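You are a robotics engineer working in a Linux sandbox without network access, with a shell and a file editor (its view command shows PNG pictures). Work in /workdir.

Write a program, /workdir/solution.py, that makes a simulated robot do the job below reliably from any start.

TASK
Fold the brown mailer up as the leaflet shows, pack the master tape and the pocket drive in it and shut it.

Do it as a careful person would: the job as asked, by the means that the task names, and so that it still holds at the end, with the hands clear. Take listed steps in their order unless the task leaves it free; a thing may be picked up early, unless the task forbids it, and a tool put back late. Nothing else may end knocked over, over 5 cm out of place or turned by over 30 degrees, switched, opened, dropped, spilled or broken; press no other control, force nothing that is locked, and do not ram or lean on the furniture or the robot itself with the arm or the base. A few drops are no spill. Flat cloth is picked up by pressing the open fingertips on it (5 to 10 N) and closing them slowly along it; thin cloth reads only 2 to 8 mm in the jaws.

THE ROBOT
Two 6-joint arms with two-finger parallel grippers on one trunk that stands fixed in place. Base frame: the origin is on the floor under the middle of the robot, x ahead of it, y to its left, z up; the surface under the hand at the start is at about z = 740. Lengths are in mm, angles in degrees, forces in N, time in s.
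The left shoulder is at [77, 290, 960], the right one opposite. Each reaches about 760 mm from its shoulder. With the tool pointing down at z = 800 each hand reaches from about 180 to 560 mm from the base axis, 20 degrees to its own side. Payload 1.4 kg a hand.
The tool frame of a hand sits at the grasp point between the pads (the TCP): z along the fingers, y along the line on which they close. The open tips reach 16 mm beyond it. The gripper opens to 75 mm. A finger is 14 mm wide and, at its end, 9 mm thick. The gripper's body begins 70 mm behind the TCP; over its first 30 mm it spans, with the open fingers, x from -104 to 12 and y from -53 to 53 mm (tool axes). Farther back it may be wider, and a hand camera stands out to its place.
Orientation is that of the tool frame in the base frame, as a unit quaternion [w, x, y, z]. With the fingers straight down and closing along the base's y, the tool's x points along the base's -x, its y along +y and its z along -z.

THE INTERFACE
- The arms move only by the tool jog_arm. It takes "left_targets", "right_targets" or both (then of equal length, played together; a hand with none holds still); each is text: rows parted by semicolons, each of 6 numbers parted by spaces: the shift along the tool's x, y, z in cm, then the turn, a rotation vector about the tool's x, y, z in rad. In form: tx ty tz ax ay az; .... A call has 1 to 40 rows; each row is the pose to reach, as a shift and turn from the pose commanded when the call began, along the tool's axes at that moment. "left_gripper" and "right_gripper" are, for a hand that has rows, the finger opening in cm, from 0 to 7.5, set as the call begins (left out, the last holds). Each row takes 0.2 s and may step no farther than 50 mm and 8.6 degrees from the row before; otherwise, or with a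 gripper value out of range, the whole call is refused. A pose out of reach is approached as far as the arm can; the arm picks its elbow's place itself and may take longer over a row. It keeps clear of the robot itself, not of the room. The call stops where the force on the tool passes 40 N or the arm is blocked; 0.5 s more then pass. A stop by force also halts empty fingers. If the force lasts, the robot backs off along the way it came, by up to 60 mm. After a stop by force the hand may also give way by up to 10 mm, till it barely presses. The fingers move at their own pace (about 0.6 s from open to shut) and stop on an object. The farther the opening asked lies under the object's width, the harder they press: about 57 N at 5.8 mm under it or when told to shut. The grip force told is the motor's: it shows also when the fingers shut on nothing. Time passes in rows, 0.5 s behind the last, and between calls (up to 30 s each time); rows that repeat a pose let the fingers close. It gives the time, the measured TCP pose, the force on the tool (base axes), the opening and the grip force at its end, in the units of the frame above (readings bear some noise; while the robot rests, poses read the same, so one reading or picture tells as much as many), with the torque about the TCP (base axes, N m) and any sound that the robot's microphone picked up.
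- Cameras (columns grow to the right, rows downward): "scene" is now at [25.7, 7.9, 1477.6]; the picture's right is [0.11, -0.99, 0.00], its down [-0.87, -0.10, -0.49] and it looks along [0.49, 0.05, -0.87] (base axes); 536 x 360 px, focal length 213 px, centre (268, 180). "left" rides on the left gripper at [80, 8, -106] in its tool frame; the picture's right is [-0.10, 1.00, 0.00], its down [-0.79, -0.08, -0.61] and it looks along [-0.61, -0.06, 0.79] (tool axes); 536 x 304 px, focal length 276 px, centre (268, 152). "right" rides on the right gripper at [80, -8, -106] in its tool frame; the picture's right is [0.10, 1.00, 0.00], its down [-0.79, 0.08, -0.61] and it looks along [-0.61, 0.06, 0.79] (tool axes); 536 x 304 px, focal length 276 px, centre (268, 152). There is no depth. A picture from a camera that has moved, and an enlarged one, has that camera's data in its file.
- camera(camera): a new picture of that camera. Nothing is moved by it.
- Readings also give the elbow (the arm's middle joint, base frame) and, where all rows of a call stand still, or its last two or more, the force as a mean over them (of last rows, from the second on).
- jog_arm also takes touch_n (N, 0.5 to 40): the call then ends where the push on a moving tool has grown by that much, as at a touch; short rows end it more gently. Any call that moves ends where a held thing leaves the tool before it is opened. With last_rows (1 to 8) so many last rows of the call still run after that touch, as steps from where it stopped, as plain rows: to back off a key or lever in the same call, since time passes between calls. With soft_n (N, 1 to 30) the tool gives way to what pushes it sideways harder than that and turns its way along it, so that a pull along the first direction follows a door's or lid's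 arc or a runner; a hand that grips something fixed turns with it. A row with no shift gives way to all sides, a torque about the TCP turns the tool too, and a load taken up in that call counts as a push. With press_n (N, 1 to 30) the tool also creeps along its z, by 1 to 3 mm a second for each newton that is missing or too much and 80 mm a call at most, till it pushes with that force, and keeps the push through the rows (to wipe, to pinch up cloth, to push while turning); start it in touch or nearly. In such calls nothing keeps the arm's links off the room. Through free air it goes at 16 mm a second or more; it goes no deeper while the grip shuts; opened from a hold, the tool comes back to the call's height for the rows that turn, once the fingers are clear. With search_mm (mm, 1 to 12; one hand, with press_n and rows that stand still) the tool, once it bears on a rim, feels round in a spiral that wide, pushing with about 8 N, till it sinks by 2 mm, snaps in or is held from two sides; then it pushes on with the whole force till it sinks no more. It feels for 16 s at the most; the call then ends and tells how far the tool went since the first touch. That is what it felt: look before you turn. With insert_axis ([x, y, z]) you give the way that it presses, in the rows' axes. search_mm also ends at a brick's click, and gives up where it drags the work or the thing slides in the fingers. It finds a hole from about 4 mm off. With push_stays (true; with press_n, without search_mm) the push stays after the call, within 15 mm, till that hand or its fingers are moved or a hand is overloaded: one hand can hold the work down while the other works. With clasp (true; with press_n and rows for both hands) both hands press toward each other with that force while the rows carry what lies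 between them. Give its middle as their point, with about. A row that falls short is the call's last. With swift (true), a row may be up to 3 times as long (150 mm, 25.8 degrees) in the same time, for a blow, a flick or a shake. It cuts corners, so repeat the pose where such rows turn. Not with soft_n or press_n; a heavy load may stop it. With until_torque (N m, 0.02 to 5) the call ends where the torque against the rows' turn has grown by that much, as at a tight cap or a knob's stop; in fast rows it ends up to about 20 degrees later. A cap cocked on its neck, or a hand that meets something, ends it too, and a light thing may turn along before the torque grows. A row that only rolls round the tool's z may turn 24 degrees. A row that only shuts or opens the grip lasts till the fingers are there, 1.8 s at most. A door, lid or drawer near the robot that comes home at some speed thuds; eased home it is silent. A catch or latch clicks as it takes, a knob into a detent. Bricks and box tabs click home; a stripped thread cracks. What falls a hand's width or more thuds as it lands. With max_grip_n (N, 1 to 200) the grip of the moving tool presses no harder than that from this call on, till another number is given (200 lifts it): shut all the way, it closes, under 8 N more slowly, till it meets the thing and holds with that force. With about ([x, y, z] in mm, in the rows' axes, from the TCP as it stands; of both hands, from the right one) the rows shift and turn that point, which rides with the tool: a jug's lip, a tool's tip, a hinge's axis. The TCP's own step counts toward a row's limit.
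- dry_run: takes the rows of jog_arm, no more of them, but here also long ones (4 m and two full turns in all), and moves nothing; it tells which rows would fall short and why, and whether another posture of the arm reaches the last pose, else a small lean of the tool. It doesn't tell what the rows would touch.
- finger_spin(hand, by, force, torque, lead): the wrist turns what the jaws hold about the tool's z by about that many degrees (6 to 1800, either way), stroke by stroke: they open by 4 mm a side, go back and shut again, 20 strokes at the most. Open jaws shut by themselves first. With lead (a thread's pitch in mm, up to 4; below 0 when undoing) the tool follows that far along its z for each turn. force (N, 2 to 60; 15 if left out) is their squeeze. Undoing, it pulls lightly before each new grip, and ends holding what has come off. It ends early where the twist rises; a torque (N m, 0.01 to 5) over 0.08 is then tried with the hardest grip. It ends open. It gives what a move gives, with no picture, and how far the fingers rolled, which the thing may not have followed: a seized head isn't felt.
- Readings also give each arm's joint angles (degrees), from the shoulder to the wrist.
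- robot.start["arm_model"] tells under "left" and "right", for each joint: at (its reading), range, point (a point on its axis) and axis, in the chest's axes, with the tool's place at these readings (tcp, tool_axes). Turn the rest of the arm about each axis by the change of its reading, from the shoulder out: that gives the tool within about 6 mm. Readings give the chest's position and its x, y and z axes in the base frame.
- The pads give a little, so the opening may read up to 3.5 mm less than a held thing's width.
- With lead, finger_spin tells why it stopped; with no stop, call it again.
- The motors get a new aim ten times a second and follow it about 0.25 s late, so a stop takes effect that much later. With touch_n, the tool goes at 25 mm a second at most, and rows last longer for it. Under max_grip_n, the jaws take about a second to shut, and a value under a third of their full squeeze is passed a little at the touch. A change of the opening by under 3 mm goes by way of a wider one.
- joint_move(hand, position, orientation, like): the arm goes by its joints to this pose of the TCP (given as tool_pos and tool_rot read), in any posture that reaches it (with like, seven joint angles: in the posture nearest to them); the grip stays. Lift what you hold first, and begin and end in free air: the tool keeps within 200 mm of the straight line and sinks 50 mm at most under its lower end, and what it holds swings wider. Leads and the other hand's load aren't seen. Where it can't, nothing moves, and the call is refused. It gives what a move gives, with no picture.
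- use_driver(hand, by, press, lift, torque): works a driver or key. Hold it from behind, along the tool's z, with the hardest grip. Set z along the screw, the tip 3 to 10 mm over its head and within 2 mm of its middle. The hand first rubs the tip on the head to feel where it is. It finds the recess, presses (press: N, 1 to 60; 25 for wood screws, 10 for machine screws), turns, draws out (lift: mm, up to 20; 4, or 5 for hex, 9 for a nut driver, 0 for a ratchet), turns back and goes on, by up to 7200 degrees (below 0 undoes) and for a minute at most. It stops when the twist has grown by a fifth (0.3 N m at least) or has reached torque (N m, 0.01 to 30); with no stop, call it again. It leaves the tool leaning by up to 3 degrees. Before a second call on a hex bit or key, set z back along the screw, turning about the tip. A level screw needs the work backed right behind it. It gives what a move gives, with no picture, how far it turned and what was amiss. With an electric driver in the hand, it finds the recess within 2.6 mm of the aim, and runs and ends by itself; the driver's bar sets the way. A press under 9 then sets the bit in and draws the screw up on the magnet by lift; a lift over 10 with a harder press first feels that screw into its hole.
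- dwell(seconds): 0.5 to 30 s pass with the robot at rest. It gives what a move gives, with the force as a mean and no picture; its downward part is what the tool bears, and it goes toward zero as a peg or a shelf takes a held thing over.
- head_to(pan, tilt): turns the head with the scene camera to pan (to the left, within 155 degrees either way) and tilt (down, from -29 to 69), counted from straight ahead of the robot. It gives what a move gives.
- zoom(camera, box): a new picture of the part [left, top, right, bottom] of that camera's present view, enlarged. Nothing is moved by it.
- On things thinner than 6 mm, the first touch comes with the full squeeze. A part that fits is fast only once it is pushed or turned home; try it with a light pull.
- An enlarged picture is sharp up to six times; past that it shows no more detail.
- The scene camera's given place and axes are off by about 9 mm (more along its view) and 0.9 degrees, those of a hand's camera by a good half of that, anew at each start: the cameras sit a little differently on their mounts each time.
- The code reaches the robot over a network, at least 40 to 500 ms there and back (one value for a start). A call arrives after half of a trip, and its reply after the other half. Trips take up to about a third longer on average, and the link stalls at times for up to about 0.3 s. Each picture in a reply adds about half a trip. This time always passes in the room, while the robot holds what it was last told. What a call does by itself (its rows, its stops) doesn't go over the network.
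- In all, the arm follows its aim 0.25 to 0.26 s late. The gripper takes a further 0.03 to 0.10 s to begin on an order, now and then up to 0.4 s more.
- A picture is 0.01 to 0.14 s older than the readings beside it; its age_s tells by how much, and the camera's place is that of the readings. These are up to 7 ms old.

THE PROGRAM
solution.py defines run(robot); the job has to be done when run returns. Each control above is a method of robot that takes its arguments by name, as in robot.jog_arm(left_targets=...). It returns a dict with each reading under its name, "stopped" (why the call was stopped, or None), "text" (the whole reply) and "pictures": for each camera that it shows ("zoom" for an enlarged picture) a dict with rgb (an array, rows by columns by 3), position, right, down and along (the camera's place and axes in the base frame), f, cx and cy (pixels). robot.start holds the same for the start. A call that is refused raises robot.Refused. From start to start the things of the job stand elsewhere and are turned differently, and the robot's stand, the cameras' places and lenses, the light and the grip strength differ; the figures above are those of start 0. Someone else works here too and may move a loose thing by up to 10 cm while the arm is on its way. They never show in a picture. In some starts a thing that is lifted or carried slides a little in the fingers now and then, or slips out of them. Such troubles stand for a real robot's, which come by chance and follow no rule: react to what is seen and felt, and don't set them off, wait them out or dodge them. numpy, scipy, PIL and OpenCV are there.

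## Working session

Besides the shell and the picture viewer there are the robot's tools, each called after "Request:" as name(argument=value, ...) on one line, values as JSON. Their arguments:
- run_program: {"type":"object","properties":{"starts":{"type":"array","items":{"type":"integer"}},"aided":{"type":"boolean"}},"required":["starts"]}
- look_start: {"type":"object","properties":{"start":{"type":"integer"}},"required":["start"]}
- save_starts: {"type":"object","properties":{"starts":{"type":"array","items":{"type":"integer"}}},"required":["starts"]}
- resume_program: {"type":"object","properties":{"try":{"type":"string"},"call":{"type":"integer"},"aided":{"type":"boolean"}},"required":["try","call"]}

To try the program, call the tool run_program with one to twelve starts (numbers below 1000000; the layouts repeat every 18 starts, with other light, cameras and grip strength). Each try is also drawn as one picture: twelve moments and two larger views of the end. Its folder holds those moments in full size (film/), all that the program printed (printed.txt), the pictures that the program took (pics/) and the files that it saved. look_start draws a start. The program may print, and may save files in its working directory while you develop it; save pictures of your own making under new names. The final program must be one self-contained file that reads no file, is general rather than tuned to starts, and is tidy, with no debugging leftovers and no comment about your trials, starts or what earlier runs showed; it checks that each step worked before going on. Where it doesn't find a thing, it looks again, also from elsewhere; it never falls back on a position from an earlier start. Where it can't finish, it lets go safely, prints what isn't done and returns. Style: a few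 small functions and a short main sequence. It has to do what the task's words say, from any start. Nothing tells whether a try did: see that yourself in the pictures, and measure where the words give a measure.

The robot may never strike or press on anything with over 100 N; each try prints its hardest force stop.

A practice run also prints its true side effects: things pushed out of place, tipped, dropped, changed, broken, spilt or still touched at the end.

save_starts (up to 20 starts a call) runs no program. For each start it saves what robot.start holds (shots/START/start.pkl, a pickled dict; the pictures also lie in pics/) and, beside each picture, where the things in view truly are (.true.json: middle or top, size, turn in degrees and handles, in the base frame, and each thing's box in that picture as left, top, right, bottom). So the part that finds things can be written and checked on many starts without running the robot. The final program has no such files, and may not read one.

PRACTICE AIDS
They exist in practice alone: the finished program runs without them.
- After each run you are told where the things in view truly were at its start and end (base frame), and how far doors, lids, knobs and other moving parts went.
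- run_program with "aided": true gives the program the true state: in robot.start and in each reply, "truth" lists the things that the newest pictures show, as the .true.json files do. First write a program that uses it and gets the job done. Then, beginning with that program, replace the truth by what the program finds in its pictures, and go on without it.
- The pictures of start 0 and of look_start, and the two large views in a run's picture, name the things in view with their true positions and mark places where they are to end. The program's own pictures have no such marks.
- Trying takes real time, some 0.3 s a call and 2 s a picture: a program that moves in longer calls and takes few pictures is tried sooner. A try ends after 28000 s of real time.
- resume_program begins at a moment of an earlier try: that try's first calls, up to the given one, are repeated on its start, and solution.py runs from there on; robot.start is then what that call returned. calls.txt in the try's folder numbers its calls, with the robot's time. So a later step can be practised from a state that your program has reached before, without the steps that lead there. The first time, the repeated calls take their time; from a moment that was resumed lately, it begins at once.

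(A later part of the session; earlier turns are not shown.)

```bash
cd /workdir; cat src/p_fold.py src/z_main.py
```

```text
class Flap:
    """A wall of the mailer, and the point of an edge by which a hand raises it."""

    def __init__(self, name, side, pivot, edge, moment):
        self.name, self.side = name, side
        self.pivot = vec(*pivot, 1.5)
        self.radius = np.linalg.norm(vec(*edge, 1.5) - self.pivot)
        self.out = (vec(*edge, 1.5) - self.pivot) / self.radius
        self.force = moment / self.radius

    def along(self, angle):
        return self.out * cos(angle) + Z * sin(angle)

    def normal(self, angle):
        return Z * cos(angle) - self.out * sin(angle)

    def edge(self, angle):
        return self.pivot + self.radius * self.along(angle)

    def behind(self, angle, overlap):
        """Where the fingertips are when they lie against the flap, so far below its edge."""
        point = self.edge(angle) - overlap * self.along(max(angle, 90)) + 8 * self.out
        return np.maximum(point, (-np.inf, -np.inf, 3))


def break_crease(job, flap, R, top, squeeze, slant=(0, 0, 0)):
    """Slides the shut fingers over the table against the edge of a flat wall and lifts it by friction."""
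    side, out = flap.side, flap.out
    beside = flap.edge(0) + 14 * out + 3 * Z
    job.go(side, at(beside + 70 * Z, R), at(beside + 10 * Z, R), speed=220, grip=0)
    job.go(side, at(beside - 6 * Z, R), at(beside - 6 * Z, R, -3.5 * Z), speed=40)
    start = job.now(side).p - 6 * out
    job.go(side, *[at(start, R, -share * min(squeeze[1][0], 7.5) * (out + slant) - 3.5 * Z) for share in np.linspace(.3, 1, 8)])
    offset = job.now(side).p - flap.edge(0)
    report(job, 'touch', ini(flap.name), side, -side)
    if abs(offset @ out - 7) > 9:
        raise Failed('the fingers missed the edge of the ' + flap.name)
    way = [at(flap.edge(a) + offset, R, flap.force * min(1, a / 8) * flap.normal(a) - np.interp(a, *squeeze) * (flap.along(a) + slant))
           for a in (0, 3, *np.arange(top, 6, -10)[::-1])]
    job.go(side, *way, speed=flap.radius * .8)
    report(job, 'lift', ini(flap.name), side, -side)
    job.go(side, at(job.now(side).p + 8 * out, R), at(flap.edge(top / 2) + 25 * out + 12 * Z, R), speed=150)


def push_over(job, flap, stance, top, overlap, last):
    """Gets behind a wall that has begun to rise, pushes it on to the top angle and holds it there.
    Stance gives the hand's rotation at each angle."""
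    side, start = flap.side, job.angle[flap.name]
    first = flap.behind(start, overlap) + 14 * flap.out
    job.go(side, at(first + 10 * flap.out + (overlap + 20) * Z, stance(start)), at(first, stance(start)), speed=220, grip=0)
    way = []
    for a in np.linspace(start, top, 14):
        across, along = np.interp(a, [start, start * 1.5 + 25], [0, 1]), np.interp(a, [35, 50, 80], [.8, .6, 0])
        push = across * flap.normal(a) - along * flap.along(a)
        way.append(at(flap.behind(a, overlap), stance(a), flap.force * np.interp(a, [start, start + 12], [0, 1]) * push))
    job.go(side, *way, at(flap.behind(top, overlap), stance(top), last * flap.force * flap.normal(top)), speed=flap.radius)
    job.hands.dwell(7)
    report(job, 'over', ini(flap.name) + ' l llw', side, -side)
    back = [at(flap.behind(a, overlap), stance(a)) for a in np.linspace(top - 10, 65, 6)]
    job.go(side, *back, at(flap.behind(62, -25), stance(62)), speed=200)
    report(job, 'rest', ini(flap.name) + ' l llw', side, -side)


def raise_front(job):
    flap = Flap('front wall', 1, (26, -51.5), (26, -112.3), 265)
    if job.angle[flap.name] < 8:
        hold(job, -1, (0, 22), hand(-1, near=-33, roll=90), (0, -4, -18))
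        break_crease(job, flap, hand(1, roll=-90), 50, ([15, 50], [8, 7.5]))
    else:
        hold(job, -1, (-10, 62), hand(-1, near=-33, roll=90), (0, -3, -15))
        push_over(job, flap, lambda angle: hand(1, 10, 15, -90), 148, np.interp(job.angle[flap.name], [24, 32], [13, 18]), 2.8)


def raise_back(job):
    """The half-raised lid outweighs the floor and tips it, so its angle is measured with the floor held down."""
    flap = Flap('back wall', -1, (-92, 51.5), (-92, 199), 265)
    if job.angle[flap.name] < 35:
        hold(job, 1, (-20, 5), hand(1, out=30, roll=60), (0, 3, -18))
        look(job, {flap.name: (0, 40)})
        for enough in 12, 12, 7, 6:
            if job.angle[flap.name] >= enough:
                break
            break_crease(job, flap, hand(-1, roll=71), 55, ([15, 50], [8, 5]), -.3 * X)
            make_way(job, -1)
            look(job, {flap.name: (0, 40)})
        lift_off(job, 1)
    if job.angle[flap.name] >= 6:
        hold(job, 1, (141, 0), hand(1, out=33, near=21), (0, 0, -18))
        push_over(job, flap, lambda angle: hand(-1, np.interp(angle, [105, 145], [39, 15]), roll=85), 145, 18, 1.3)
        job.go(1, at(job.now(1).p + 100 * Z, job.now(1).R), speed=200)


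EAR_STANCES = {'back': ([0, 60, 100], [(42, 10, -25), (45, 16, -30), (45, 28, -30)]),
               'front': ([0, 60, 130], [(40, 18, 100), (45, 15, 90), (45, 8, 80)])}


def fold_ear(job, side, end):
    """Pushes an ear round low down, so that its wall stays upright."""
    name, toward = '%s %s ear' % (NAME[side], end), 1 if end == 'back' else -1

    def behind(angle, gap=10, radius=36, force=0):
        frame = panel_frames({**job.angle, name: angle})[name]
        knots, stances = EAR_STANCES[end]
        R = hand(side, *(np.interp(angle, knots, column) for column in zip(*stances)))
        return at(frame((side * (80 + radius), toward * 65, -gap)), R, force * frame.R @ Z)
    start = job.angle[name]
    first = behind(start, 22, 85)[0]
    job.go(side, at(first.p + 70 * Z, first.R), at(first.p, first.R), behind(start, 22), speed=200, grip=0)
    job.go(side, *[behind(a, force=np.interp(a - start, [0, 15], [0, 3])) for a in np.linspace(start, 146, 14)], speed=45)
    job.hands.dwell(3)
    report(job, 'ear', ini(name) + ' fw bw', side, -side)
    last = behind(146)[0]
    job.go(side, behind(125), behind(110), at(behind(110)[0].p + (side * 45, 0, 70), last.R), speed=150)
    report(job, 'rest', ini(name) + ' fw bw', side, -side)


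def fold_ears(job, side):
    place_tray(job, side)
    grip_front(job, -side)
    report(job, 'grip', 'fw', -side)
    for end in ('back', 'front'):
        if job.angle['%s %s ear' % (NAME[side], end)] < 68:
            fold_ear(job, side, end)


def by_finger(side, point, R, opening, push=(0, 0, 0)):
    """The waypoint that puts the middle of one finger's tip on a point: the inner finger, or the front one if the hand is rolled."""
    return at(point + R @ (0, -side * (opening / 2 + 4), 4), R, push)


def behind_strip(side, outer, bend, across=0., along=0., gap=5):
    """The waypoint that lays the inner finger on the end of a side flap whose two upper creases share the bend."""
    parts, slope = side_parts(side), outer + bend
    frame = panel_frames(dict(zip(parts, (outer, bend / 2, bend / 2))))[parts[2]]
    lean, near = np.interp(slope, [60, 130, 180, 240], [0, 15, 15, 0]), np.interp(slope, [40, 100], [0, 32])
    point = frame((side * 209.5, np.interp(slope, [40, 120], [-20, -13]), -1.5))
    point -= turn(-side * Y, max(slope, 90 - lean)) @ (side * 20, 0, gap)
    return by_finger(side, np.maximum(point, (-np.inf, -np.inf, 8)), hand(side, lean, near), 62, frame.R @ (-side * along, 0, across))


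def stand_up(job, side, outer, bend):
    """Pushes a side flap that is half rolled upright with the outer finger, and rolls it on with the inner one."""
    R, flap = hand(side, 42, 30), Flap(None, side, (side * 83.3, -13), (side * 140, -13), 170)
    way = [by_finger(-side, flap.edge(a) - 6 * flap.normal(a), R, 40, flap.force * flap.normal(a) * (a > outer))
           for a in np.linspace(outer - 5, 96, 7)]
    job.go(side, at(way[0][0](-70 * Z), R), way[0], speed=220, grip=40)
    for finger, push in (behind_strip(side, 90, b, 3.3, -2) for b in (bend, 125)):
        way.append(by_finger(side, finger((0, side * 35, -4)), hand(side, 20, 32), 40, push))
    job.go(side, *way, speed=60)
    report(job, 'stood', ' '.join(map(ini, side_parts(side))), side)


def roll_over(job, side):
    """Pushes a half-raised side flap up, over the ears and down with one finger, while the other comes to lie outside."""
    outer, top, inner = (job.angle[name] for name in side_parts(side))
    bend, first = top + inner, behind_strip(side, outer, top + inner, gap=20)[0]
    if bend > 75:
        stand_up(job, side, outer, bend)
        steps, bend = [(90, 128, 3.3, -2)] * 2, 128
    else:
        job.go(side, at(first.p + (side * 10, 0, 60), first.R), at(first.p, first.R), speed=220, grip=62)
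        steps = [(o, bend + np.interp(o - outer, [0, 20], [0, 22]), np.interp(o - outer, [0, 15], [.5, 1.7]),
                  np.interp(o + bend, [30, 70], [2, 0])) for o in np.linspace(outer, 90, 7)]
    steps += [(90, b, 3.3, np.interp(b, [90, 130], [0, -2])) for b in np.linspace(min(bend + 22, 130), 152, 9)[1:]]
    for i in range(0, len(steps), 5):
        job.go(side, *(behind_strip(side, *step) for step in steps[i:i + 5]), speed=70, grip=62)
        report(job, 'roll %d %d' % steps[i + 4][:2], ' '.join(map(ini, side_parts(side))) + ' fw bw l llw', side)
        lag = side * (job.now(side).p - behind_strip(side, *steps[i + 4])[0].p)[0]
        if lag > (8.5 if steps[i + 4][1] < 135 else 18) or np.linalg.norm(job.hands.arm[side].force()) > 10:
            job.go(side, *(behind_strip(side, *step[:2]) for step in steps[i + 3::-2]), at(first.p, first.R), speed=70)
            raise Failed('the %s wall is caught' % NAME[side])


def lean_back(job, side, shift):
    """Lets the gripped lid go back a little. A back wall that is quite upright gets under a side wall's top and props it."""
    job.go(side, at(job.now(side).p + shift * Y, job.now(side).R, -15 * Z), speed=30)
    report(job, 'eased', 'bw l', side)


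def rock(job, side, squeeze):
    """Grips the double wall and leans inward. The fingers roll on it, and the inner one draws the inner wall down."""
    R, clicks, x = hand(side, 0, 32), job.hands.clicks, job.now(side).p[0]
    job.hands.grip(side, 14)
    job.go(side, at((x, -10, 25), R))
    job.hands.grip(side, 0, squeeze)
    point = job.now(side).p
    for angle in 0, 4.5, 9, 13, 17, 20:
        if job.hands.clicks == clicks:
            job.go(side, *[at(point, turn(Y, -side * angle) @ R, (side * angle * squeeze / 80, 0, -12))] * 2, speed=30)
            report(job, 'rock %g %.0f' % (squeeze, angle), ' '.join(map(ini, side_parts(side))), side)
    job.go(side, at(job.now(side).p, job.now(side).R))
    job.hands.grip(side, 28)
    job.go(side, at(point, R))


def latch(job, side):
    """Squeezes the double wall shut, and works the inner wall down till its tab clicks into the slot."""
    R, clicks = hand(side, 0, 32), job.hands.clicks
    job.go(side, *[at((side * 84, -10, 26), R, -6 * Z)] * 2, grip=46)
    job.go(side, at((side * 79, -10, job.now(side).p[2]), R))
    report(job, 'deep', ' '.join(map(ini, side_parts(side))) + ' fw bw', side)
    for squeeze, forward in (20, True), (20, False), (12, True), (30, False):
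        if job.hands.clicks > clicks:
            break
        if forward:
            set_upright(job, -side, 15, (2, 3))
        else:
            lean_back(job, -side, 6)
        if job.hands.grip(side, 0) > 11:
            report(job, 'jam', ' '.join(map(ini, side_parts(side))) + ' fw bw', side)
            job.go(side, at(job.now(side).p, R, 4 * Z), at(job.now(side).p, R))
        report(job, 'shut', ' '.join(map(ini, side_parts(side))) + ' fw bw l', side, -side)
        if job.hands.clicks == clicks:
            rock(job, side, squeeze)


def flatten_wing(job):
    """Pushes back the wing by which the back wall was raised, as it would stand in the side flap's way."""
    R = hand(-1, 35, 10, 90)
    job.go(-1, at((-135, 5, 150), R), at((-108, 12, 118), R), speed=200, grip=0)
    job.go(-1, at((-108, 60, 118), R, 2.5 * Y), speed=60)
    report(job, 'flatten', 'llw l bw', -1)
    job.go(-1, at((-108, 25, 118), R), at((-150, 5, 140), R), speed=150)
    job.angle['left lid wing'] = -3
    report(job, 'flat', 'llw l bw', -1)


def raise_side(job, side):
    """Lifts a side flap off the table, and tells whether a finger fits under its end."""
    names = side_parts(side)

    def risen():
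        return panel_frames(job.angle)[names[2]]((side * 209.5, 0, 0))[2] >= 15
    for _ in range(3):
        if not risen():
            break_crease(job, Flap(names[0], side, (side * 83.3, -27), (side * 209.5, -27), 160), hand(side), 55, ([3, 15], [6, 3]))
            make_way(job, side)
            look(job, {names[0]: (0, 60)})
    return risen()


def fold_side(job, side):
    """One hand holds the mailer by its lid while the other rolls a side flap over the ears."""
    place_tray(job, side, side)
    grip_panel(job, -side, 'lid', (-side * 57, 51, 91), turn(X, -2) @ hand(-side, 55, 0, 90), 15)
    report(job, 'held', 'fw bw l', -side)
    if side < 0:
        flatten_wing(job)
        make_way(job, -1)
    look(job, {'back wall': (60, 100)})
    if job.angle['back wall'] < 78:
        raise Failed('the back wall is not upright')
    if side > 0 and job.angle['back wall'] > 88:
        lean_back(job, -side, 2)
    if raise_side(job, side):
        roll_over(job, side)
        clicks = job.hands.clicks
        try:
            latch(job, side)
        finally:
            job.hands.grip(side, 40)
            if job.hands.clicks == clicks:  # a loose inner wall would hook the finger
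                steps = (90, 150), (90, 130), (80, 110), (60, 100), (45, 90, 0, 0, 25)
                job.go(side, *(behind_strip(side, *step) for step in steps), speed=60, grip=62)
                report(job, 'backed', ' '.join(map(ini, side_parts(side))), side)


def fold_walls(job):
    attempt(job, 'raise the front wall', raise_front, lambda: job.angle['front wall'] > 74, {'front wall': (0, 100)}, 7)
    attempt(job, 'raise the back wall', raise_back, lambda: job.angle['back wall'] > 62,
            {'back wall': (0, 100), 'left lid wing': (0, 50)})
    mark(job, 'back')
    for side in NAME:
        ears = ['%s %s ear' % (NAME[side], end) for end in ('back', 'front')]
        attempt(job, 'fold the %s ears' % NAME[side], lambda job: fold_ears(job, side),
                lambda: min(job.angle[ear] for ear in ears) > 68, {'back wall': (56, 100), **dict.fromkeys(ears, (0, 110))}, 3)
    mark(job, 'ears')
    for side in NAME:
        parts = side_parts(side)
        attempt(job, 'fold the %s wall' % NAME[side], lambda job: fold_side(job, side),
                lambda: sum(job.angle[part] for part in parts) > 245, {'back wall': (56, 100), parts[0]: (0, 60)})
    mark(job, 'tray')


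def set_out(job):
    survey(job)
    look_well(job)
    clear_space(job)
    place_blank(job)


STEPS = {'lay the flat mailer ready': set_out, 'fold its walls': fold_walls,
         'pack the master tape and the pocket drive': pack, 'shut the lid': close_up_lid}


def run(robot):
    job, to_do = Job(robot), list(STEPS)
    try:
        while to_do:
            STEPS[to_do[0]](job)
            to_do.pop(0)
        print('The mailer is folded, packed and shut.')
    except Exception as trouble:
        with suppress(Exception):
            withdraw(job)
        print('Stopped: %s. Not done: %s.' % (trouble, '; '.join(to_do)))
```

```bash
cd /workdir; cat src/p_lid.py src/n_step.py
```

```text
TUCKED = 112  # bent so far, the tuck flap passes the front wall and keeps most of its spring


def behind_tuck(job, angle, gap=0, push=(0, 0, 0), radius=43, give=0):
    """The waypoint that lays the right hand's front finger on the outside of the tuck flap,
    when the lid gives way by so many degrees."""
    frame = panel_frames({**job.angle, 'tuck flap': angle, 'lid': job.angle['lid'] + give})['tuck flap']
    R = turn(X, job.angle['lid'] * (job.angle['lid'] > 12) + np.interp(angle, [40, TUCKED], [0, -30])) @ hand(1, 55, 0, 90)
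    return by_finger(1, frame((18, 212 + radius, -gap - np.interp(angle, [0, 60], [6.5, 10]))), R, 54, frame.R @ push)


def fold_tuck(job):
    """Clamps the lid high up and pushes the tuck flap over."""
    grip_panel(job, -1, 'lid', (-58, 50, 116), hand(-1, 72, 1, 90), 14)
    report(job, 'clamp', 'bw l tf llw', -1)
    set_upright(job, -1, 14)
    report(job, 'clamp', 'bw l tf llw', -1)
    look(job, {'back wall': (70, 100)})
    start, holder = job.angle['tuck flap'], job.now(-1)
    first = behind_tuck(job, start, 18)[0]
    job.go(1, at(first(-85 * Z) - 70 * Y, first.R), at(first(-85 * Z), first.R), at(first.p, first.R), speed=200, grip=54)
    for part in np.split(np.r_[start + np.arange(3), np.linspace(start + 10, TUCKED + 4, 12)], 3):
        way = [behind_tuck(job, a, push=np.interp(a - start, [0, 3, 40], [2, 7, 6]) * Z) for a in part]
        job.both({1: way, -1: [at(holder.p, holder.R, -14 * Z - push * Y) for _, push in way]}, speed=45)
        report(job, 'tuck %d' % part[-1], 'bw l tf', 1, -1)
    job.hands.dwell(5)
    last = behind_tuck(job, 60, 15, radius=34)[0]
    job.go(1, behind_tuck(job, 95, radius=34), at(last.p, last.R), at(last(-60 * Z), last.R))
    report(job, 'rest', 'bw l tf', 1, -1)


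def fold_wing(job, side):
    """Pushes a wing round with the front finger and pinches it flat against the lid."""
    name, R, opening = NAME[side] + ' lid wing', hand(side, 74, 0, 90), 52
    place_tray(job, side)
    grip_panel(job, -side, 'front wall', (-side * 22, -55, 49), turn(X, 4) @ hand(-side, 62, 0, 90), 16, 86)
    report(job, 'held', 'bw l tf llw rlw', -side)
    look(job)

    def behind(angle, gap=5, force=0):
        give = {'back wall': np.interp(force * cos(angle), [-2, 0, 2], [84, job.angle['back wall'], 91]),
                'lid': 1.6 * force * cos(angle)}
        frame = panel_frames({**job.angle, **give, name: angle})[name]
        return by_finger(side, frame((side * 113, 152, -1.5 - gap)), R, opening, force * frame.R @ Z)
    start = job.angle[name]
    first = behind(start, 22)[0]
    job.go(side, at(first(-45 * Z) - 60 * Y + 15 * Z, R), at(first(-45 * Z), R), at(first.p, R), speed=200, grip=opening)
    for part in np.split(np.r_[start + np.arange(3), np.linspace(start + 10, 135, 12)], 3):
        job.go(side, *[behind(a, force=np.interp(a - start, [0, 3, 40], [1.5, 5, 4])) for a in part], speed=45)
        report(job, 'wing %d' % part[-1], 'bw l tf llw rlw', side, -side)
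    job.go(side, at(job.now(side).p - 10 * Y, R), grip=30)
    job.hands.grip(side, 7.5)
    report(job, 'pinch', 'bw l tf llw rlw', side, -side)
    job.hands.dwell(5)
    job.go(side, behind(140), behind(110), behind(90), behind(80, 12), at(behind(80, 12)[0](-60 * Z), R), speed=60, grip=opening)
    job.angle['back wall'] = 84  # it has given way so far
    report(job, 'rest', 'bw l tf llw rlw', side, -side)


def lid_frame(job, angle):
    return panel_frames({**job.angle, 'lid': angle})['lid']


def straddle(job):
    """Pushes the tuck flap toward the lid's crease, and pinches it so against the wings.
    With a lid that hangs low the push would slide the mailer away, so then the left hand backs it."""
    low, backing, first = job.angle['lid'] > 25, hand(-1, 50, -15, 90), behind_tuck(job, 58, 18, radius=40)[0]
    way_in = [at(first(-70 * Z), first.R), at(first.p, first.R)]
    if low:
        job.go(-1, at((-120, 100, 120), backing), at((-8, 85, 52), backing), at((-8, 64, 52), backing), speed=200, grip=0)
    job.go(1, *way_in, speed=200, grip=54)
    for part, limit in zip(np.split(np.linspace(58, TUCKED - 2, 8), 2), (5.6, 7)):
        way = [behind_tuck(job, a, 0, np.interp(a, [56, 80], [0, 5.5]) * vec(0, -np.interp(a, [70, 105], [.6, 0]), 1),
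                           np.interp(a, [58, 110], [40, 35]), np.interp(a, [58, 70, 110], [0, 4, 3]) * (-.8 if low else 1))
               for a in part]
        job.both({1: way, -1: [at((-8, 59, 52), backing, -push[1] * Y) for _, push in way]} if low else {1: way}, speed=45)
        report(job, 'push %d' % (1 + (limit > 6)), 'bw l tf', 1)
        if np.linalg.norm(job.hands.arm[1].force()) > limit + 2 * low:
            job.go(1, *way_in[::-1])
            raise Failed('the tuck flap does not give way')
    job.gripping.add(1)
    job.hands.grip(1, 32, 10)
    report(job, 'straddle', 'bw l tf', 1)
    if low:
        job.both({1: [at(job.now(1).p, job.now(1).R)], -1: [at((-8, 60, 52), backing)]})
        job.go(-1, at((-8, 85, 52), backing), at((-120, 100, 120), backing), speed=200)
        make_way(job, -1)
    job.angle['lid'] += 8 if low else 4


def swing_lid(job):
    """Carries the lid round till the tuck flap's end is behind the front wall.
    Gives the point of the lid that the back finger lies on."""
    start = job.angle['lid']
    grasp = lid_frame(job, start).inverse() @ job.now(1)

    def on_lid(angle):
        """The force that shuts the lid and neither tips nor slides the mailer."""
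        return lid_frame(job, angle).R @ vec(0, -min(7, 2.6 / np.tan(np.radians(max(angle, 1)))), 2.6)
    job.go(1, at(job.now(1).p, job.now(1).R, on_lid(start) * (start > 12) - 7 * Z * (start <= 12)))
    report(job, 'free', 'bw l tf llw rlw', 1)
    for a, b in ((8, 24), (32, 48), (52, 58), (62, 70)):
        if b > start:
            job.go(1, *[(lid_frame(job, a) @ grasp, on_lid(a)) for a in np.linspace(max(a, start), b, 3)], speed=50)
        report(job, 'lid %d' % b, 'fw bw l tf llw rlw', 1)
    return grasp((0, -22, -4))


def tuck_in(job):
    """Swings the lid over, lets the tuck flap go behind the front wall and pushes the lid down."""
    spot, opening = swing_lid(job), 48

    def press(angle, slant, force):
        R = turn(X, slant) @ hand(1, 50, 0, 90)
        return at(lid_frame(job, angle)(spot) + R @ (0, opening / 2 + 4, 4), R, (0, -.4, -force))
    job.go(1, at(job.now(1).p, job.now(1).R, (0, -.4, -4.5)))
    report(job, 'firm', 'fw bw l tf llw rlw', 1)
    job.gripping.remove(1)
    job.go(1, press(76, 25, 4.5), speed=40, grip=opening)
    report(job, 'open', 'fw bw l tf llw rlw', 1)
    job.go(1, press(80, 10, 4.5), press(86, -3, 6), press(92, -10, 11), speed=40)
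    job.hands.dwell(6)
    report(job, 'home', 'fw bw l tf llw rlw', 1)
    job.go(1, at(job.now(1).p, job.now(1).R), at(job.now(1).p + 70 * Z, job.now(1).R), speed=40)
    job.angle.update({'back wall': 91, 'lid': 91, 'tuck flap': 88})
    report(job, 'tucked', 'fw bw l tf llw rlw', 1)


def press_home(job):
    """Presses the lid down while the other hand sets the front wall upright, so that it holds the tuck flap fast."""
    top, front = hand(1, 45, 0, 90), hand(-1, 45, 20, 90)
    job.go(1, at((30, -22, 140), top), at((-12, -22, 88), top), speed=200, grip=0)
    job.go(1, *[at((-12, -22, 64), top, -force * Z) for force in (0, 3, 7, 12)], speed=40)
    job.go(-1, at((-65, -95, 95), front), at((-20, -78, 44), front), speed=200, grip=0)
    job.go(-1, at((-20, -63, 44), front, 4 * Y), speed=40)
    job.hands.dwell(8)
    report(job, 'upright', 'fw bw l tf llw rlw', 1, -1)
    job.go(-1, at((-20, -80, 44), front), at((-65, -95, 95), front))
    job.go(1, at(job.now(1).p, top), at(job.now(1).p + 70 * Z, top), speed=40)
    report(job, 'shut', 'fw bw l tf llw rlw', 1)


def close_up_lid(job):
    place_tray(job)
    attempt(job, 'fold the tuck flap', fold_tuck, lambda: job.angle['tuck flap'] > 20, {'tuck flap': (-20, 80)}, 3)
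    job.angle['tuck flap'] = 62  # seen almost edge on, it can't be measured well
    mark(job, 'tuck')
    for side in NAME:
        wing = NAME[side] + ' lid wing'
        attempt(job, 'fold the ' + wing, lambda job: fold_wing(job, side), lambda: job.angle[wing] > 84, {wing: (0, 120)}, 4)
    mark(job, 'wings')
    place_tray(job)
    shut(job)


def shut(job):
    unsure = {}

    def step(job):
        unsure.clear()
        straddle(job)
        unsure['lid'] = 40, 96
        tuck_in(job)
    for _ in range(3):
        attempt(job, 'tuck the lid in', step, lambda: job.angle['lid'] > 72, unsure)
        try_once(job, press_home, {'lid': (56, 96)})
        if job.angle['back wall'] + job.angle['lid'] > 178:
            return
    raise Failed('could not press the lid home')


def hold(job, side, point, R, push=(0, 0, -18)):
    """Presses shut fingertips on the card."""
    point = vec(*point, 5)
    job.go(side, at(point + 85 * Z, R), at(point + 14 * Z, R), speed=220, grip=0)
    job.go(side, at(point - 4 * Z, R), speed=60)
    job.go(side, at(job.now(side).p, R, push))


def grip_panel(job, side, name, point, R, force, angle=91):
    """Grips a panel that stands about upright, sets its wall to an angle and presses the mailer on the table by it."""
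    upright = Frame(point, R)
    now = panel_frames(job.angle)[name] @ panel_frames({'front wall': angle, 'back wall': angle})[name].inverse() @ upright
    rolled = R @ turn(rotvec(R.T @ now.R) * (.3, 1, 1))  # the arm can't follow the whole slant of the lid
    job.go(side, *round_lid(job, side, Frame(now(-95 * Z), rolled)), speed=220, grip=75 if name == 'lid' else 56)
    job.go(side, at(now.p, rolled), speed=100)
    job.gripping.add(side)
    if not 1 < job.hands.grip(side, 0) < 8:
        raise Failed('the fingers missed the ' + name)
    job.go(side, at(upright.p + (job.now(side).p - now.p) * (1, 0, 1), R, -force * Z / 2), speed=50)
    job.go(side, at(job.now(side).p, R, -force * Z))
    job.angle[name.replace('lid', 'back wall')] = angle - 1


def set_upright(job, side, force, pulls=(2, 4, 4, 0)):
    """Draws the gripped lid forward. A back wall that leans out tips the mailer and lifts its ears."""
    holder = job.now(side)
    job.go(side, *[at(holder.p - 5 * Y, holder.R, (0, -pull, -force)) for pull in pulls])


def grip_front(job, side, x=48, out=30, force=16):
    grip_panel(job, side, 'front wall', (side * x, -51, 35), hand(side, out, -1, 90), force)


def lift_off(job, *sides, height=110):
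    """Takes the load off the hands, lets go and draws them back along the fingers."""
    for side in job.gripping & set(sides):
        job.go(side, at(job.now(side).p, job.now(side).R))
        job.hands.grip(side, 45)
        job.gripping.remove(side)
        job.go(side, at(job.now(side)(-70 * Z), job.now(side).R), speed=150)
    now = {side: job.now(side) for side in sides}
    job.both({side: [at(pose.p, pose.R), at(pose(-max(0, height - pose.p[2]) * Z), pose.R)] for side, pose in now.items()}, speed=200)


def withdraw(job):
    """Lets go and takes both hands clear, even if a move is stopped on the way."""
    for _ in range(3):
        with suppress(Failed):
            lift_off(job, *NAME)
            return make_way(job, *NAME)
    raise Failed('the hands are caught')


def try_once(job, step, unsure=None):
    """Runs a step as far as it goes, and looks at what it has done. Unsure names the angles that it changes, with their ranges."""
    try:
        step(job)
    except Failed as trouble:
        print('Setback:', trouble)
        report(job, 'FAILED %s' % trouble, '', 1, -1)
    withdraw(job)
    look_well(job, unsure)


def attempt(job, what, step, done, unsure=None, tries=5):
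    """Repeats a step till a new picture shows that it has worked."""
    for _ in range(tries):
        if done():
            return
        try_once(job, step, unsure)
    if not done():
        raise Failed('could not ' + what)
```

```bash
cd /workdir; cat src/o_place.py src/x_dev.py; cat dev/m17.py; cat /tmp/l.sh; cat /tmp/sub.py; cat dev/w1.py; ls runs | tail -15
```

```text
MIDDLE = vec(0, 45, 0)  # the flat blank lies within 230 mm of this point
SLIDING = .42  # friction of card on the table
WORKING_ROOM = {1: (355, 205, 0), 0: (0, 0, 0), -1: (-295, 125, 0)}  # how far a hand that works from the side stands out


def placed(job, point, where, yaw):
    """The mailer's frame with this point of it at this place."""
    R = turn(Z, yaw)
    return Frame(vec(*where, job.box.p[2]) - R @ (point * vec(1, 1, 0)), R)


def best_place(job, point, where, yaws, landings, outline=corners({}), ahead=slice(-90, 91, 5)):
    """The mailer's frame with a point of it near a place: its outline clear of other things at each yaw,
    and at the last with room on the table to land a finger at some spots."""
    places = np.insert(np.mgrid[ahead, -90:91:5].reshape(2, -1).T + where, 2, 0, axis=1)[:, None]
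    clear = job.table.clear(places + np.concatenate([(outline - point) @ turn(Z, yaw).T for yaw in yaws]))
    inside = job.table.inside(places + (np.array(landings) - point) @ turn(Z, yaws[-1]).T)
    lack = np.maximum(15 - clear.min(axis=1), 0) + np.maximum(22 - inside.min(axis=1), 0)
    return placed(job, point, places[np.argmin(np.linalg.norm(places[:, 0, :2] - where, axis=1) + 5 * lack), 0, :2], yaws[-1])


def blank_place(job):
    """Where the front wall's edge is handy for the right hand and the lid's wing for the left, and neither is too near the trunk."""
    places = [best_place(job, MIDDLE, (400, 40), [yaw], [(26, -124, 0), (-92, 211, 0)]) for yaw in (-47, -41, -35)]
    return next((place for place in places if place.p[0] > 340), places[-1])


def tray_place(job, side=0, flap=0, spot=(0, 0, 0)):
    """Where the mailer stands once its walls are up: with room for a hand on one side and,
    if need be, with table beyond a side flap's end or at a spot."""
    outline = np.vstack([corners({'front wall': 90, 'back wall': 66}), np.linspace(0, WORKING_ROOM[side], 16)])
    places = [best_place(job, np.zeros(3), (386, 25), [yaw], [(flap * 224, -27, 0), spot], outline, slice(-5, 31, 5))
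              for yaw in (-90, 14 * flap - 90)]
    return places[int(places[0].p[0] > 405)]


def lies_at(job, goal, point=(0, 0, 0), turned=4):
    return np.linalg.norm(job.box(point) - goal(point)) < 11.5 and abs(wrap(job.box.yaw - goal.yaw)) < turned


def slide(job, sides, goal, force, extra=1.):
    """Takes the mailer to the goal with hands that press on it or grip it."""
    grasps, start, twist = {side: job.now(side) for side in sides}, job.box, wrap(goal.yaw - job.box.yaw)
    pivot = np.mean([grasp.p for grasp in grasps.values()], axis=0)
    poses = [placed(job, pivot, (start(pivot) + share * (goal(pivot) - start(pivot)))[:2], start.yaw + share * twist)
             for share in np.linspace(0, extra, 9)]
    ways = {}
    for side, grasp in grasps.items():
        path = [pose @ grasp for pose in poses]
        heading = np.gradient([step.p for step in path], axis=0)
        heading /= np.linalg.norm(heading, axis=1)[:, None] + .3
        ways[side] = [(path[0], -force * Z)] + [(step, force * (SLIDING * h - Z)) for step, h in zip(path, heading)]
    job.hands.move(ways, speed=90)
    job.box = goal


def press_spots(start, goal):
    """For each hand, a spot well inside the blank, far out on its own side and clear of the trunk, and how the hand stands there."""
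    inside = cv2.erode(np.uint8(LABELS >= 0), np.ones((57, 57)))[::20, ::20]
    spots, pose = np.insert(np.argwhere(inside)[:, ::-1] * 10. - GRID, 2, 0, axis=1), start.toward(goal, .5)
    ahead, left, _ = (pose(spots) - (370, pose(MIDDLE)[1], 0)).T
    cost = .8 * np.maximum(np.abs(ahead) - 15, 0) + 3 * np.maximum(305 - np.minimum(start(spots), goal(spots))[:, 0], 0)
    return {side: (spots[np.argmin(np.abs(left + side * 125) + cost)], turn(Z, -90 - pose.yaw) @ hand(side, out=28, roll=72))
            for side in NAME}


def drag(job):
    """Presses the fingertips of both hands on the flat blank, and slides and turns it toward its place."""
    goal = blank_place(job)
    twist = wrap(goal.yaw - job.box.yaw)
    if abs(twist) > 48:
        goal = best_place(job, MIDDLE, (400, 40), job.box.yaw + np.sign(twist) * np.arange(0, 45, 11), [MIDDLE])
    spots = press_spots(job.box, goal).items()
    job.both({side: [at(spot + 80 * Z, R), at(spot + 35 * Z, R)] for side, (spot, R) in spots}, speed=220, grip=0)
    job.both({side: [at(spot + 2 * Z, R)] for side, (spot, R) in spots}, speed=50)
    slide(job, NAME, goal, 6, 1.1)
    report(job, 'dragged', '', 1, -1)


def place_blank(job):
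    attempt(job, 'turn the flat mailer', drag, lambda: lies_at(job, blank_place(job), MIDDLE, 6), tries=9)


def place_tray(job, side=0, flap=0, spot=(0, 0, 0)):
    """Moves the mailer by its front wall."""
    def carry(job):
        grip_front(job, -1, 28, 9, 0)
        slide(job, [-1], goal, 0)
        report(job, 'carried', '', -1)
    goal = tray_place(job, side, flap, spot)
    attempt(job, 'set the mailer straight', carry, lambda: lies_at(job, goal) and job.angle['front wall'] > 78,
            {'back wall': (56, 100)})


# ---- development helpers (truth based)
import pickle
np.set_printoptions(precision=1, suppress=True, linewidth=200)
TRUTH, MARGIN, MARKS, CALLS = {}, {}, {}, [0]
def SIM(r): return type(r).__name__ == 'Sim'
import builtins
def print(*a): builtins.print(*a, file=LOG or None, flush=True)
LOG = None
VAR = 0
def say(*a): print(*a)
def ini(n): return ''.join(w[0] for w in n.split())
_note = Hands.note
def _dev_note(self, reply):
    CALLS[0] += 1
    for t in TRUTH.values(): t['old'] = 1
    for t in reply.get('truth') or []:
        TRUTH[t['name'].replace('brown mailer ', '')] = dict(t)
    self.last = reply if 'time_s' in reply else getattr(self, 'last', {})
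    if reply.get('stopped'): print('STOPPED', reply['stopped'])
    if LOG and not reply.get('pictures'): open('replies.txt', 'a').write('#%d sent %s\n%s\n' % (CALLS[0], [a.sent(-TIP * Z).round() for a in self.arm.values()], reply['text']))
    for line in reply['text'].split('\n'):
        if not line.startswith(('time_s', 'left_', 'right_', 'chest', 'head pan', 'stops so', 'stopped', 'picture', 'left joints allow', 'right joints allow')) and line.strip() and not reply.get('pictures'): print('  TEXT#%d' % CALLS[0], line[:330])
    return _note(self, reply)
Hands.note = _dev_note
def _dev_check(self, arm, q, miss):
    m = np.degrees(np.minimum(q - arm.limits[0], arm.limits[1] - q))
    if miss > 1 and miss >= MARGIN.get(arm.name, (0,))[0]: MARGIN[arm.name] = (round(miss), np.degrees(q).round().astype(int).tolist())
    if miss > 25: raise Failed('a pose is out of reach of the %s hand' % arm.name)
Hands.check = _dev_check
_loaded = Arm.loaded
def _dev_loaded(self, pose, push, q):
    out = _loaded(self, pose, push, q); t = np.degrees(self.forward(out[1])[1][:3].T @ push / 1000 / STIFFNESS)
    if np.abs(t).max() > 13.5: MARGIN['trail ' + self.name] = max(MARGIN.get('trail ' + self.name, 0), round(float(np.abs(t).max()), 1))
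    return out
Arm.loaded = _dev_loaded
def tru(k):
    for n, t in TRUTH.items():
        if ini(n) == k and 'now' in t: return ('%.1f%s' if k.endswith('wt') else '%.0f%s') % (t['now'], '?' if 'old' in t else '')
    return '-'
def report(job, tag, names='', *sides):
    m = TRUTH.get('brown mailer'); r = job.robot
    s = '%-9s #%d t=%.0f ' % (tag, CALLS[0], job.hands.last.get('time_s', 0))
    if m: s += 'box %s %.0f/%s%s ' % (np.round(m['centre']).astype(int), m['yaw'], m['tilt'], '?' if 'old' in m else '')
    s += ' '.join('%s=%s' % (k, tru(k)) for k in names.split())
    for side in sides:
        a = job.hands.arm[side]; s += ' %s %s F %s op %.1f' % (a.name[0].upper(), job.now(side).p, job.box.R.T @ a.force(), a.opening)
        if tag.startswith(('rock', 'stroke')): s += ' g %s lean %.1f' % (job.hands.last.get(a.name + '_grasp_force'), np.degrees(np.arcsin(job.now(side).R[2, 1])))
    if MARGIN: s += ' LIMIT %s' % MARGIN; MARGIN.clear()
    if SIM(r):
        if getattr(r, 'guard', (99,))[0] < 25: s += ' GUARD %.0f %s' % r.guard
        r.guard = (99, '')
        if r.hits: s += ' HITS ' + ', '.join('%s|%s %.0f' % (*k, v) for k, v in r.hits.items()); r.hits = {}
        if getattr(r, 'near', 0): s += ' NEAR ' + ' '.join('%s|%s' % k + ('' if k[0][2:] == 'f' else ':%.0f' % v) for k, v in sorted(r.near.items())); r.near = {}
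        if getattr(r, 'showc', 0): s += ' C ' + ', '.join('%s|%s %.1f' % (*k, v) for k, v in r.contacts().items())
        if getattr(r, 'auto', 0): r.snap(tag)
    if not (SIM(r) and getattr(r, 'quiet', 0)): print(s)
def looked(job, picture=None):
    m = TRUTH.get('brown mailer')
    s = 'look      #%d fit %.2f box %s %.1f' % (CALLS[0], job.fit, job.box.p, job.box.yaw)
    if m and 'old' not in m: job.off = vec(*(job.box.p[:2] - m['centre'][:2]), job.box.p[2] - 740)
    if m: s += ' err %s %.1f tilt %s' % (job.box.p[:2] - m['centre'][:2], wrap(job.box.yaw - m['yaw']), m['tilt'])
    if not (SIM(job.robot) and getattr(job.robot, 'quiet', 0)): print(s, ' '.join('%s=%.0f(%s)' % (ini(n), a, tru(ini(n))) for n, a in job.angle.items() if abs(a) > 4))
    if picture is not None:
        frames = picture.seen(job.panels()); im = np.uint8(picture.rgb[..., ::-1] * (.8 + .2 * picture.free[..., None]))
        for u, v in Edges(picture, frames).pixels(frames): im[int(round(v)) % 360, int(round(u)) % 536] = (0, 255, 0)
        cv2.imwrite('look%03d.png' % CALLS[0], im)
        pickle.dump((picture.rgb.astype(np.uint8), picture.free.astype(np.uint8), picture.camera.p, picture.camera.R, picture.f, picture.centre, job.box.p, job.box.R, job.angle, {k: dict(v) for k, v in TRUTH.items()}), open('look%03d.pkl' % CALLS[0], 'wb'))
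_hinit = Hands.__init__
def _dev_init(self, robot):
    robot.start.setdefault('arm_model', MODEL)
    robot.start.setdefault('chest position', [0, 0, 960]); robot.start.setdefault('chest axes', np.eye(3))
    global LOG
    if not SIM(robot): LOG = open('log.txt', 'w')
    _hinit(self, robot); self.last = robot.start
Hands.__init__ = _dev_init
def shot(job, point=(0, 0, 30), rad=150):
    if not SIM(job.robot): job.scene_picture(job.box(vec(*point) + CUBE * (rad, rad, 0)))
def hshot(job, side):
    if not SIM(job.robot): keep(job, job.hand_picture(side), 'hand')
def _pack(v): return ('F', v.p.tolist(), v.R.tolist()) if isinstance(v, Frame) else ('A', v.tolist()) if isinstance(v, np.ndarray) else ('D', {k: _pack(x) for k, x in v.items()}) if isinstance(v, dict) else ('V', float(v) if isinstance(v, np.floating) else v)
def _unpack(v): return Frame(*v[1:]) if v[0] == 'F' else np.array(v[1]) if v[0] == 'A' else {k: _unpack(x) for k, x in v[1].items()} if v[0] == 'D' else v[1]
def state(job):
    return _pack(dict(calls=CALLS[0], job={k: v for k, v in vars(job).items() if k not in ('robot', 'hands', 'scene', 'views', 'gripping', 'table')},
                      scene=job.scene and dict(camera=job.scene.camera, f=job.scene.f, centre=job.scene.centre),
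                      arms={s: {k: getattr(a, k) for k in ('sent', 'aim', 'push', 'offset', 'shift', 'mount')} for s, a in job.hands.arm.items()}))
def mark(job, name):
    if SIM(job.robot): pickle.dump((job.robot.save(), state(job)), open(f'/workdir/loc/{name}.pkl', 'wb')); return
    MARKS[name] = state(job); pickle.dump(MARKS, open('marks.pkl', 'wb')); print('MARK', name, CALLS[0])
def resumed(robot, st):
    job = Job(robot); st = _unpack(st); vars(job).update(st['job']); CALLS[0] = st['calls']
    for s, d in st['arms'].items(): vars(job.hands.arm[s]).update(d)
    if st['scene']: job.scene = Picture.__new__(Picture); vars(job.scene).update(st['scene'])
    return job
def saw(job, picture, name, score, item):
    t = TRUTH.get(name); s = 'saw       #%d %s %.2f %s %.0f' % (CALLS[0], name, score, item.p, item.yaw)
    if t: s += ' err %s %.0f tilt %s%s' % (item.p[:2] - t['centre'][:2], wrap(2 * (item.yaw - t['yaw'])) / 2, t['tilt'], '?' if 'old' in t else '')
    print(s); keep(job, picture, 'item')
def keep(job, picture, tag):
    if not SIM(job.robot): pickle.dump((picture.rgb.astype(np.uint8), picture.free.astype(np.uint8), picture.camera.p, picture.camera.R, picture.f, picture.centre, job.box.p, job.box.R, job.angle, {k: dict(v) for k, v in TRUTH.items()}), open('%s%03d.pkl' % (tag, CALLS[0]), 'wb'))
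def start_up(robot):
    if STATE: return resumed(robot, STATE)
    if SIM(robot): return resume(robot, os.environ['M']) if 'M' in os.environ else fresh(robot)
    job = Job(robot)
    survey(job)
    look(job); keep(job, job.scene, 'scene')
    pickle.dump(vars(job.table), open('table.pkl', 'wb'))
    return job
def run(robot):
    job = None
    try: job = start_up(robot); main(job); print('DONE')
    except (Failed, robot.Refused) as e:
        print('GAVE UP', type(e).__name__, e)
        if job: withdraw(job)
def main(job):
    clear_space(job)
    place_blank(job)
    mark(job, 'placed')
    fold_walls(job)
    pack(job)
    mark(job, 'packed')
    close_up_lid(job)
    job.hands.dwell(10); look(job); report(job, 'end', 'fw bw l tf llw rlw'); shot(job, rad=110)
l() { python3 loc/t2.py $1 2>&1 | grep -v '^look\|^saw' | sed -E 's/ +/ /g; s/ (R|L) \[[^]]*\] F \[[^]]*\] op -?[0-9.]+//g; s/ [LR]\.f\|[a-z]+//g; s/ NEAR$//; s/ #[0-9]+ t=[0-9]+ box//' | cut -c1-220; }
lf() { python3 loc/t2.py $1 2>&1 | grep -v '^look\|^saw' | sed -E 's/ +/ /g; s/ NEAR$//; s/ #[0-9]+ t=[0-9]+ box//; s/([0-9])\.[0-9]?([] ])/\1\2/g' | cut -c1-220; }
import glob
def sub(a, b):
    hits = [f for f in glob.glob('/workdir/src/*.py') if 'x_dev' not in f and a in open(f).read()]
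    assert len(hits) == 1, (hits, a)
    s = open(hits[0]).read(); assert s.count(a) == 1, a; open(hits[0], 'w').write(s.replace(a, b))
# offline test of look(): python3 dev/w1.py FILE mode
import sys,pickle,glob,re,time,json
exec(open(sys.argv[1]).read()); cv2.setNumThreads(1)
def loadp(f):
    rgb,free,p,R,fo,c,bp,bR,ang,T=pickle.load(open(f,'rb'))
    P=Picture(dict(rgb=rgb,right=R[:,0],down=R[:,1],along=R[:,2],position=p,f=fo,cx=c[0]+.5,cy=c[1]+.5)); P.free=np.float32(free); return P,Frame(bp,bR),ang,T
class J(Job):
    def __init__(s,P,box,ang): s.P,s.box,s.angle=P,box,dict(ang)
    def close_up(s,*a): return s.P
def looks(pat):
    for d in sorted(glob.glob(pat)):
        stage='start'; prev=''
        for l in open(d+'/log.txt'):
            if l.startswith('MARK'): stage=l.split()[1]
            m=re.match(r'look +#(\d+) fit (\S+)',l)
            if m: yield d,int(m[1]),float(m[2]),stage,prev,l
            if not l.startswith((' ','MARK')): prev=l.split()[0]
rng=np.random.default_rng(1); mode=sys.argv[2]; n=bad=0; t0=time.time()
if mode=='lid':
  for d,k,f,stage,prev,l in looks('runs/05[5-7]_start*'):
    if prev!='tucked' or f<.8: continue
    P,box,ang,T=loadp('%s/look%03d.pkl'%(d,k))
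    for _ in range(3):
        a={**ang,'back wall':91,'tuck flap':88,'front wall':84,'lid':91 if 'new' in sys.argv[1] else 8}
        j=J(P,shifted(box,rng.uniform(-1,1,3)*(12,18,4)),a); look(j,{'lid':(40,96)}); n+=1
        e=box.inverse()(j.box.p)
        if np.abs(e).max()>3.5 or abs(j.angle['lid']+j.angle['back wall']-ang['lid']-ang['back wall'])>5: bad+=1; print(d[5:],k,e.round(),round(j.angle['lid']),round(ang['lid']),flush=True)
if mode=='all':
  for i,(d,k,f,stage,prev,l) in enumerate(looks('runs/05[5-7]_start*')):
    if not .6<f<.87: continue
    P,box,ang,T=loadp('%s/look%03d.pkl'%(d,k))
    j=J(P,shifted(box,rng.uniform(-1,1,3)*(12,18,4)),ang); look(j,{'back wall':(56,100)} if stage in('back','ears','tray','packed') else {}); n+=1
    e=box.inverse()(j.box.p)
    if np.abs(e).max()>3.5: bad+=1; print(d[5:],k,stage,prev,f,e.round(),round(j.angle['back wall']),round(ang['back wall']),flush=True)
print(sys.argv[1:],bad,'of',n,'in',round(time.time()-t0),'s')
if mode=='two':
  for d,k,f,stage,prev,l in looks('runs/05[4-7]_start*'):
    if prev not in('tucked','shut') and not (stage=='wings' and prev=='FAILED'): continue
    P,box,ang,T=loadp('%s/look%03d.pkl'%(d,k)); out=[]
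    for rg in (76,96),(36,68):
        j=J(P,shifted(box,rng.uniform(-1,1,3)*(2,2,1)),{**ang,'back wall':91,'tuck flap':88,'front wall':84}); s=measure(j,P,{'lid':rg}); out+=['%.2f l=%.0f'%(s,j.angle['lid'])]
    if prev!='shut': print(d[5:],k,prev,'true',T['lid']['now'],'|',' | '.join(out),flush=True)
if mode=='merit':
  for d,k,f,stage,prev,l in looks('runs/05[3-7]_start*'):
    if prev not in('tucked',): continue
    P,box,ang,T=loadp('%s/look%03d.pkl'%(d,k)); out=[]
    L=open(d+'/log.txt').read().split('\n'); i=next(i for i,x in enumerate(L) if x+'\n'==l); h=next(x for x in L[i::-1] if x.startswith('home'))
    for rg in (76,96),(36,68):
        j=J(P,shifted(box,rng.uniform(-1,1,3)*(2,2,1)),{**ang,'back wall':91,'tuck flap':88,'front wall':84}); s=measure(j,P,{'lid':rg})
        fr=P.seen(j.panels()); E=Edges(P,fr); E.match(fr,3); sc=E.score(fr,np.zeros((1,2)),1.)[:,0]
        out+=[(len(sc),sc.mean(),(sc-.3).sum(),j.angle['lid'])]
    print(d[5:],k,'true',T['lid']['now'],'|',' | '.join('%d %.2f %.0f l=%.0f'%o for o in out),'| d %.2f'%(out[0][1]-out[1][1]),re.search(r' l=\S+',h)[0],re.search(r'R \[[^]]*\]',h)[0],flush=True)
if mode=='pre':
  rows=[]
  for d,k,f,stage,prev,l in looks('runs/05[3-7]_start*'):
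    if prev not in('tucked',) or f<.6: continue
    P,box,ang,T=loadp('%s/look%03d.pkl'%(d,k)); out=[]
    for _ in range(3):
        j=J(P,shifted(box,rng.uniform(-1,1,3)*(12,18,4)),{**ang,'back wall':91,'tuck flap':88,'front wall':84,'lid':91})
        j.box=likely_places(j,P,{'lid':0},24)[0]; m={}
        for a in range(32,97,4):
            fr=P.seen(j.panels(angle={**j.angle,'lid':a})); E=Edges(P,fr)
            m[a]=(E.score(fr,np.linspace(-2,2,3)[:,None]*E.normal[:,None],1.2).max(axis=1)-.5).sum()
        out.append((max(v for a,v in m.items() if a>72)-max(v for a,v in m.items() if a<=72), max(m,key=m.get), np.abs(box.inverse()(j.box.p)).max()))
    rows.append((T['lid']['now']>75,min(o[0] for o in out),d[5:],k,T['lid']['now'],' | '.join('%.0f l=%d e=%.0f'%o for o in out)))
  for r in sorted(rows)[:22]: print(*r[2:])
057_start176
057_start178
057_start179
058_start1008
058_start1009
058_start1010
058_start1011
058_start1012
058_start1013
058_start1014
058_start1015
058_start1016
058_start1017
058_start1018
058_start1019
```

```bash
cd /workdir; grep -h '^straddle' runs/05[5-7]_start*/log.txt | sed -E 's/.* l=([^ ]+) tf=([^ ]+).* op /\1 \2 /' | sort -k3 -n | awk '{printf "%s|", $0}'; echo; cat runs/058_start1013/printed.txt | tail; ls runs/058_start1013 runs/058_start1013/pics | tail -30; cat /tmp/fitoff.py; tail -5 runs/058_start1013/calls.txt | cut -c1-200
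```

```text
68 99 31.4|42 160 32.1|6 116 32.9|23 148 33.2|5 116 33.2|34 153 33.3|6 116 33.4|4 116 33.7|4 116 33.8|5 116 34.1|5 116 34.4|4 116 35.3|4 116 35.7|6 116 35.7|6 116 35.7|6 116 35.8|6 116 35.8|6 116 37.1|5 116 37.2|6 116 37.4|5 116 37.5|6 116 37.7|5 116 38.2|4 116 38.5|4 116 38.7|5 116 38.7|6 116 38.9|6 116 39.1|6 116 39.1|5 116 39.4|6 116 39.4|6 116 39.6|4 116 39.7|6 116 40.6|7 116 41.2|7 116 41.3|7 116 41.3|5 116 42.5|
The mailer is folded, packed and shut.
355_zoom.json
355_zoom.png
358_right.json
358_right.png
370_zoom.json
370_zoom.png
371_zoom.json
371_zoom.png
384_zoom.json
384_zoom.png
391_zoom.json
391_zoom.png
404_zoom.json
404_zoom.png
410_zoom.json
410_zoom.png
425_zoom.json
425_zoom.png
431_zoom.json
431_zoom.png
449_zoom.json
449_zoom.png
470_zoom.json
470_zoom.png
489_zoom.json
489_zoom.png
490_zoom.json
490_zoom.png
503_zoom.json
503_zoom.png
import sys,json,cv2,numpy as np
exec(open('/workdir/dev/final058.py').read())
def load(f):
    d=json.load(open(f+'.json')); d['rgb']=cv2.imread(f+'.png')[...,::-1]; return Picture(d)
class J(Job):
    def __init__(s): s.angle=dict.fromkeys(list(PANELS)[1:],0.); s.box=Frame((386,25,740),turn(Z,-90))
446 1010.4 s jog_arm
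447 1014.0 s jog_arm
448 1015.0 s joint_move
449 1016.1 s joint_move
450 1016.4 s zoom
```

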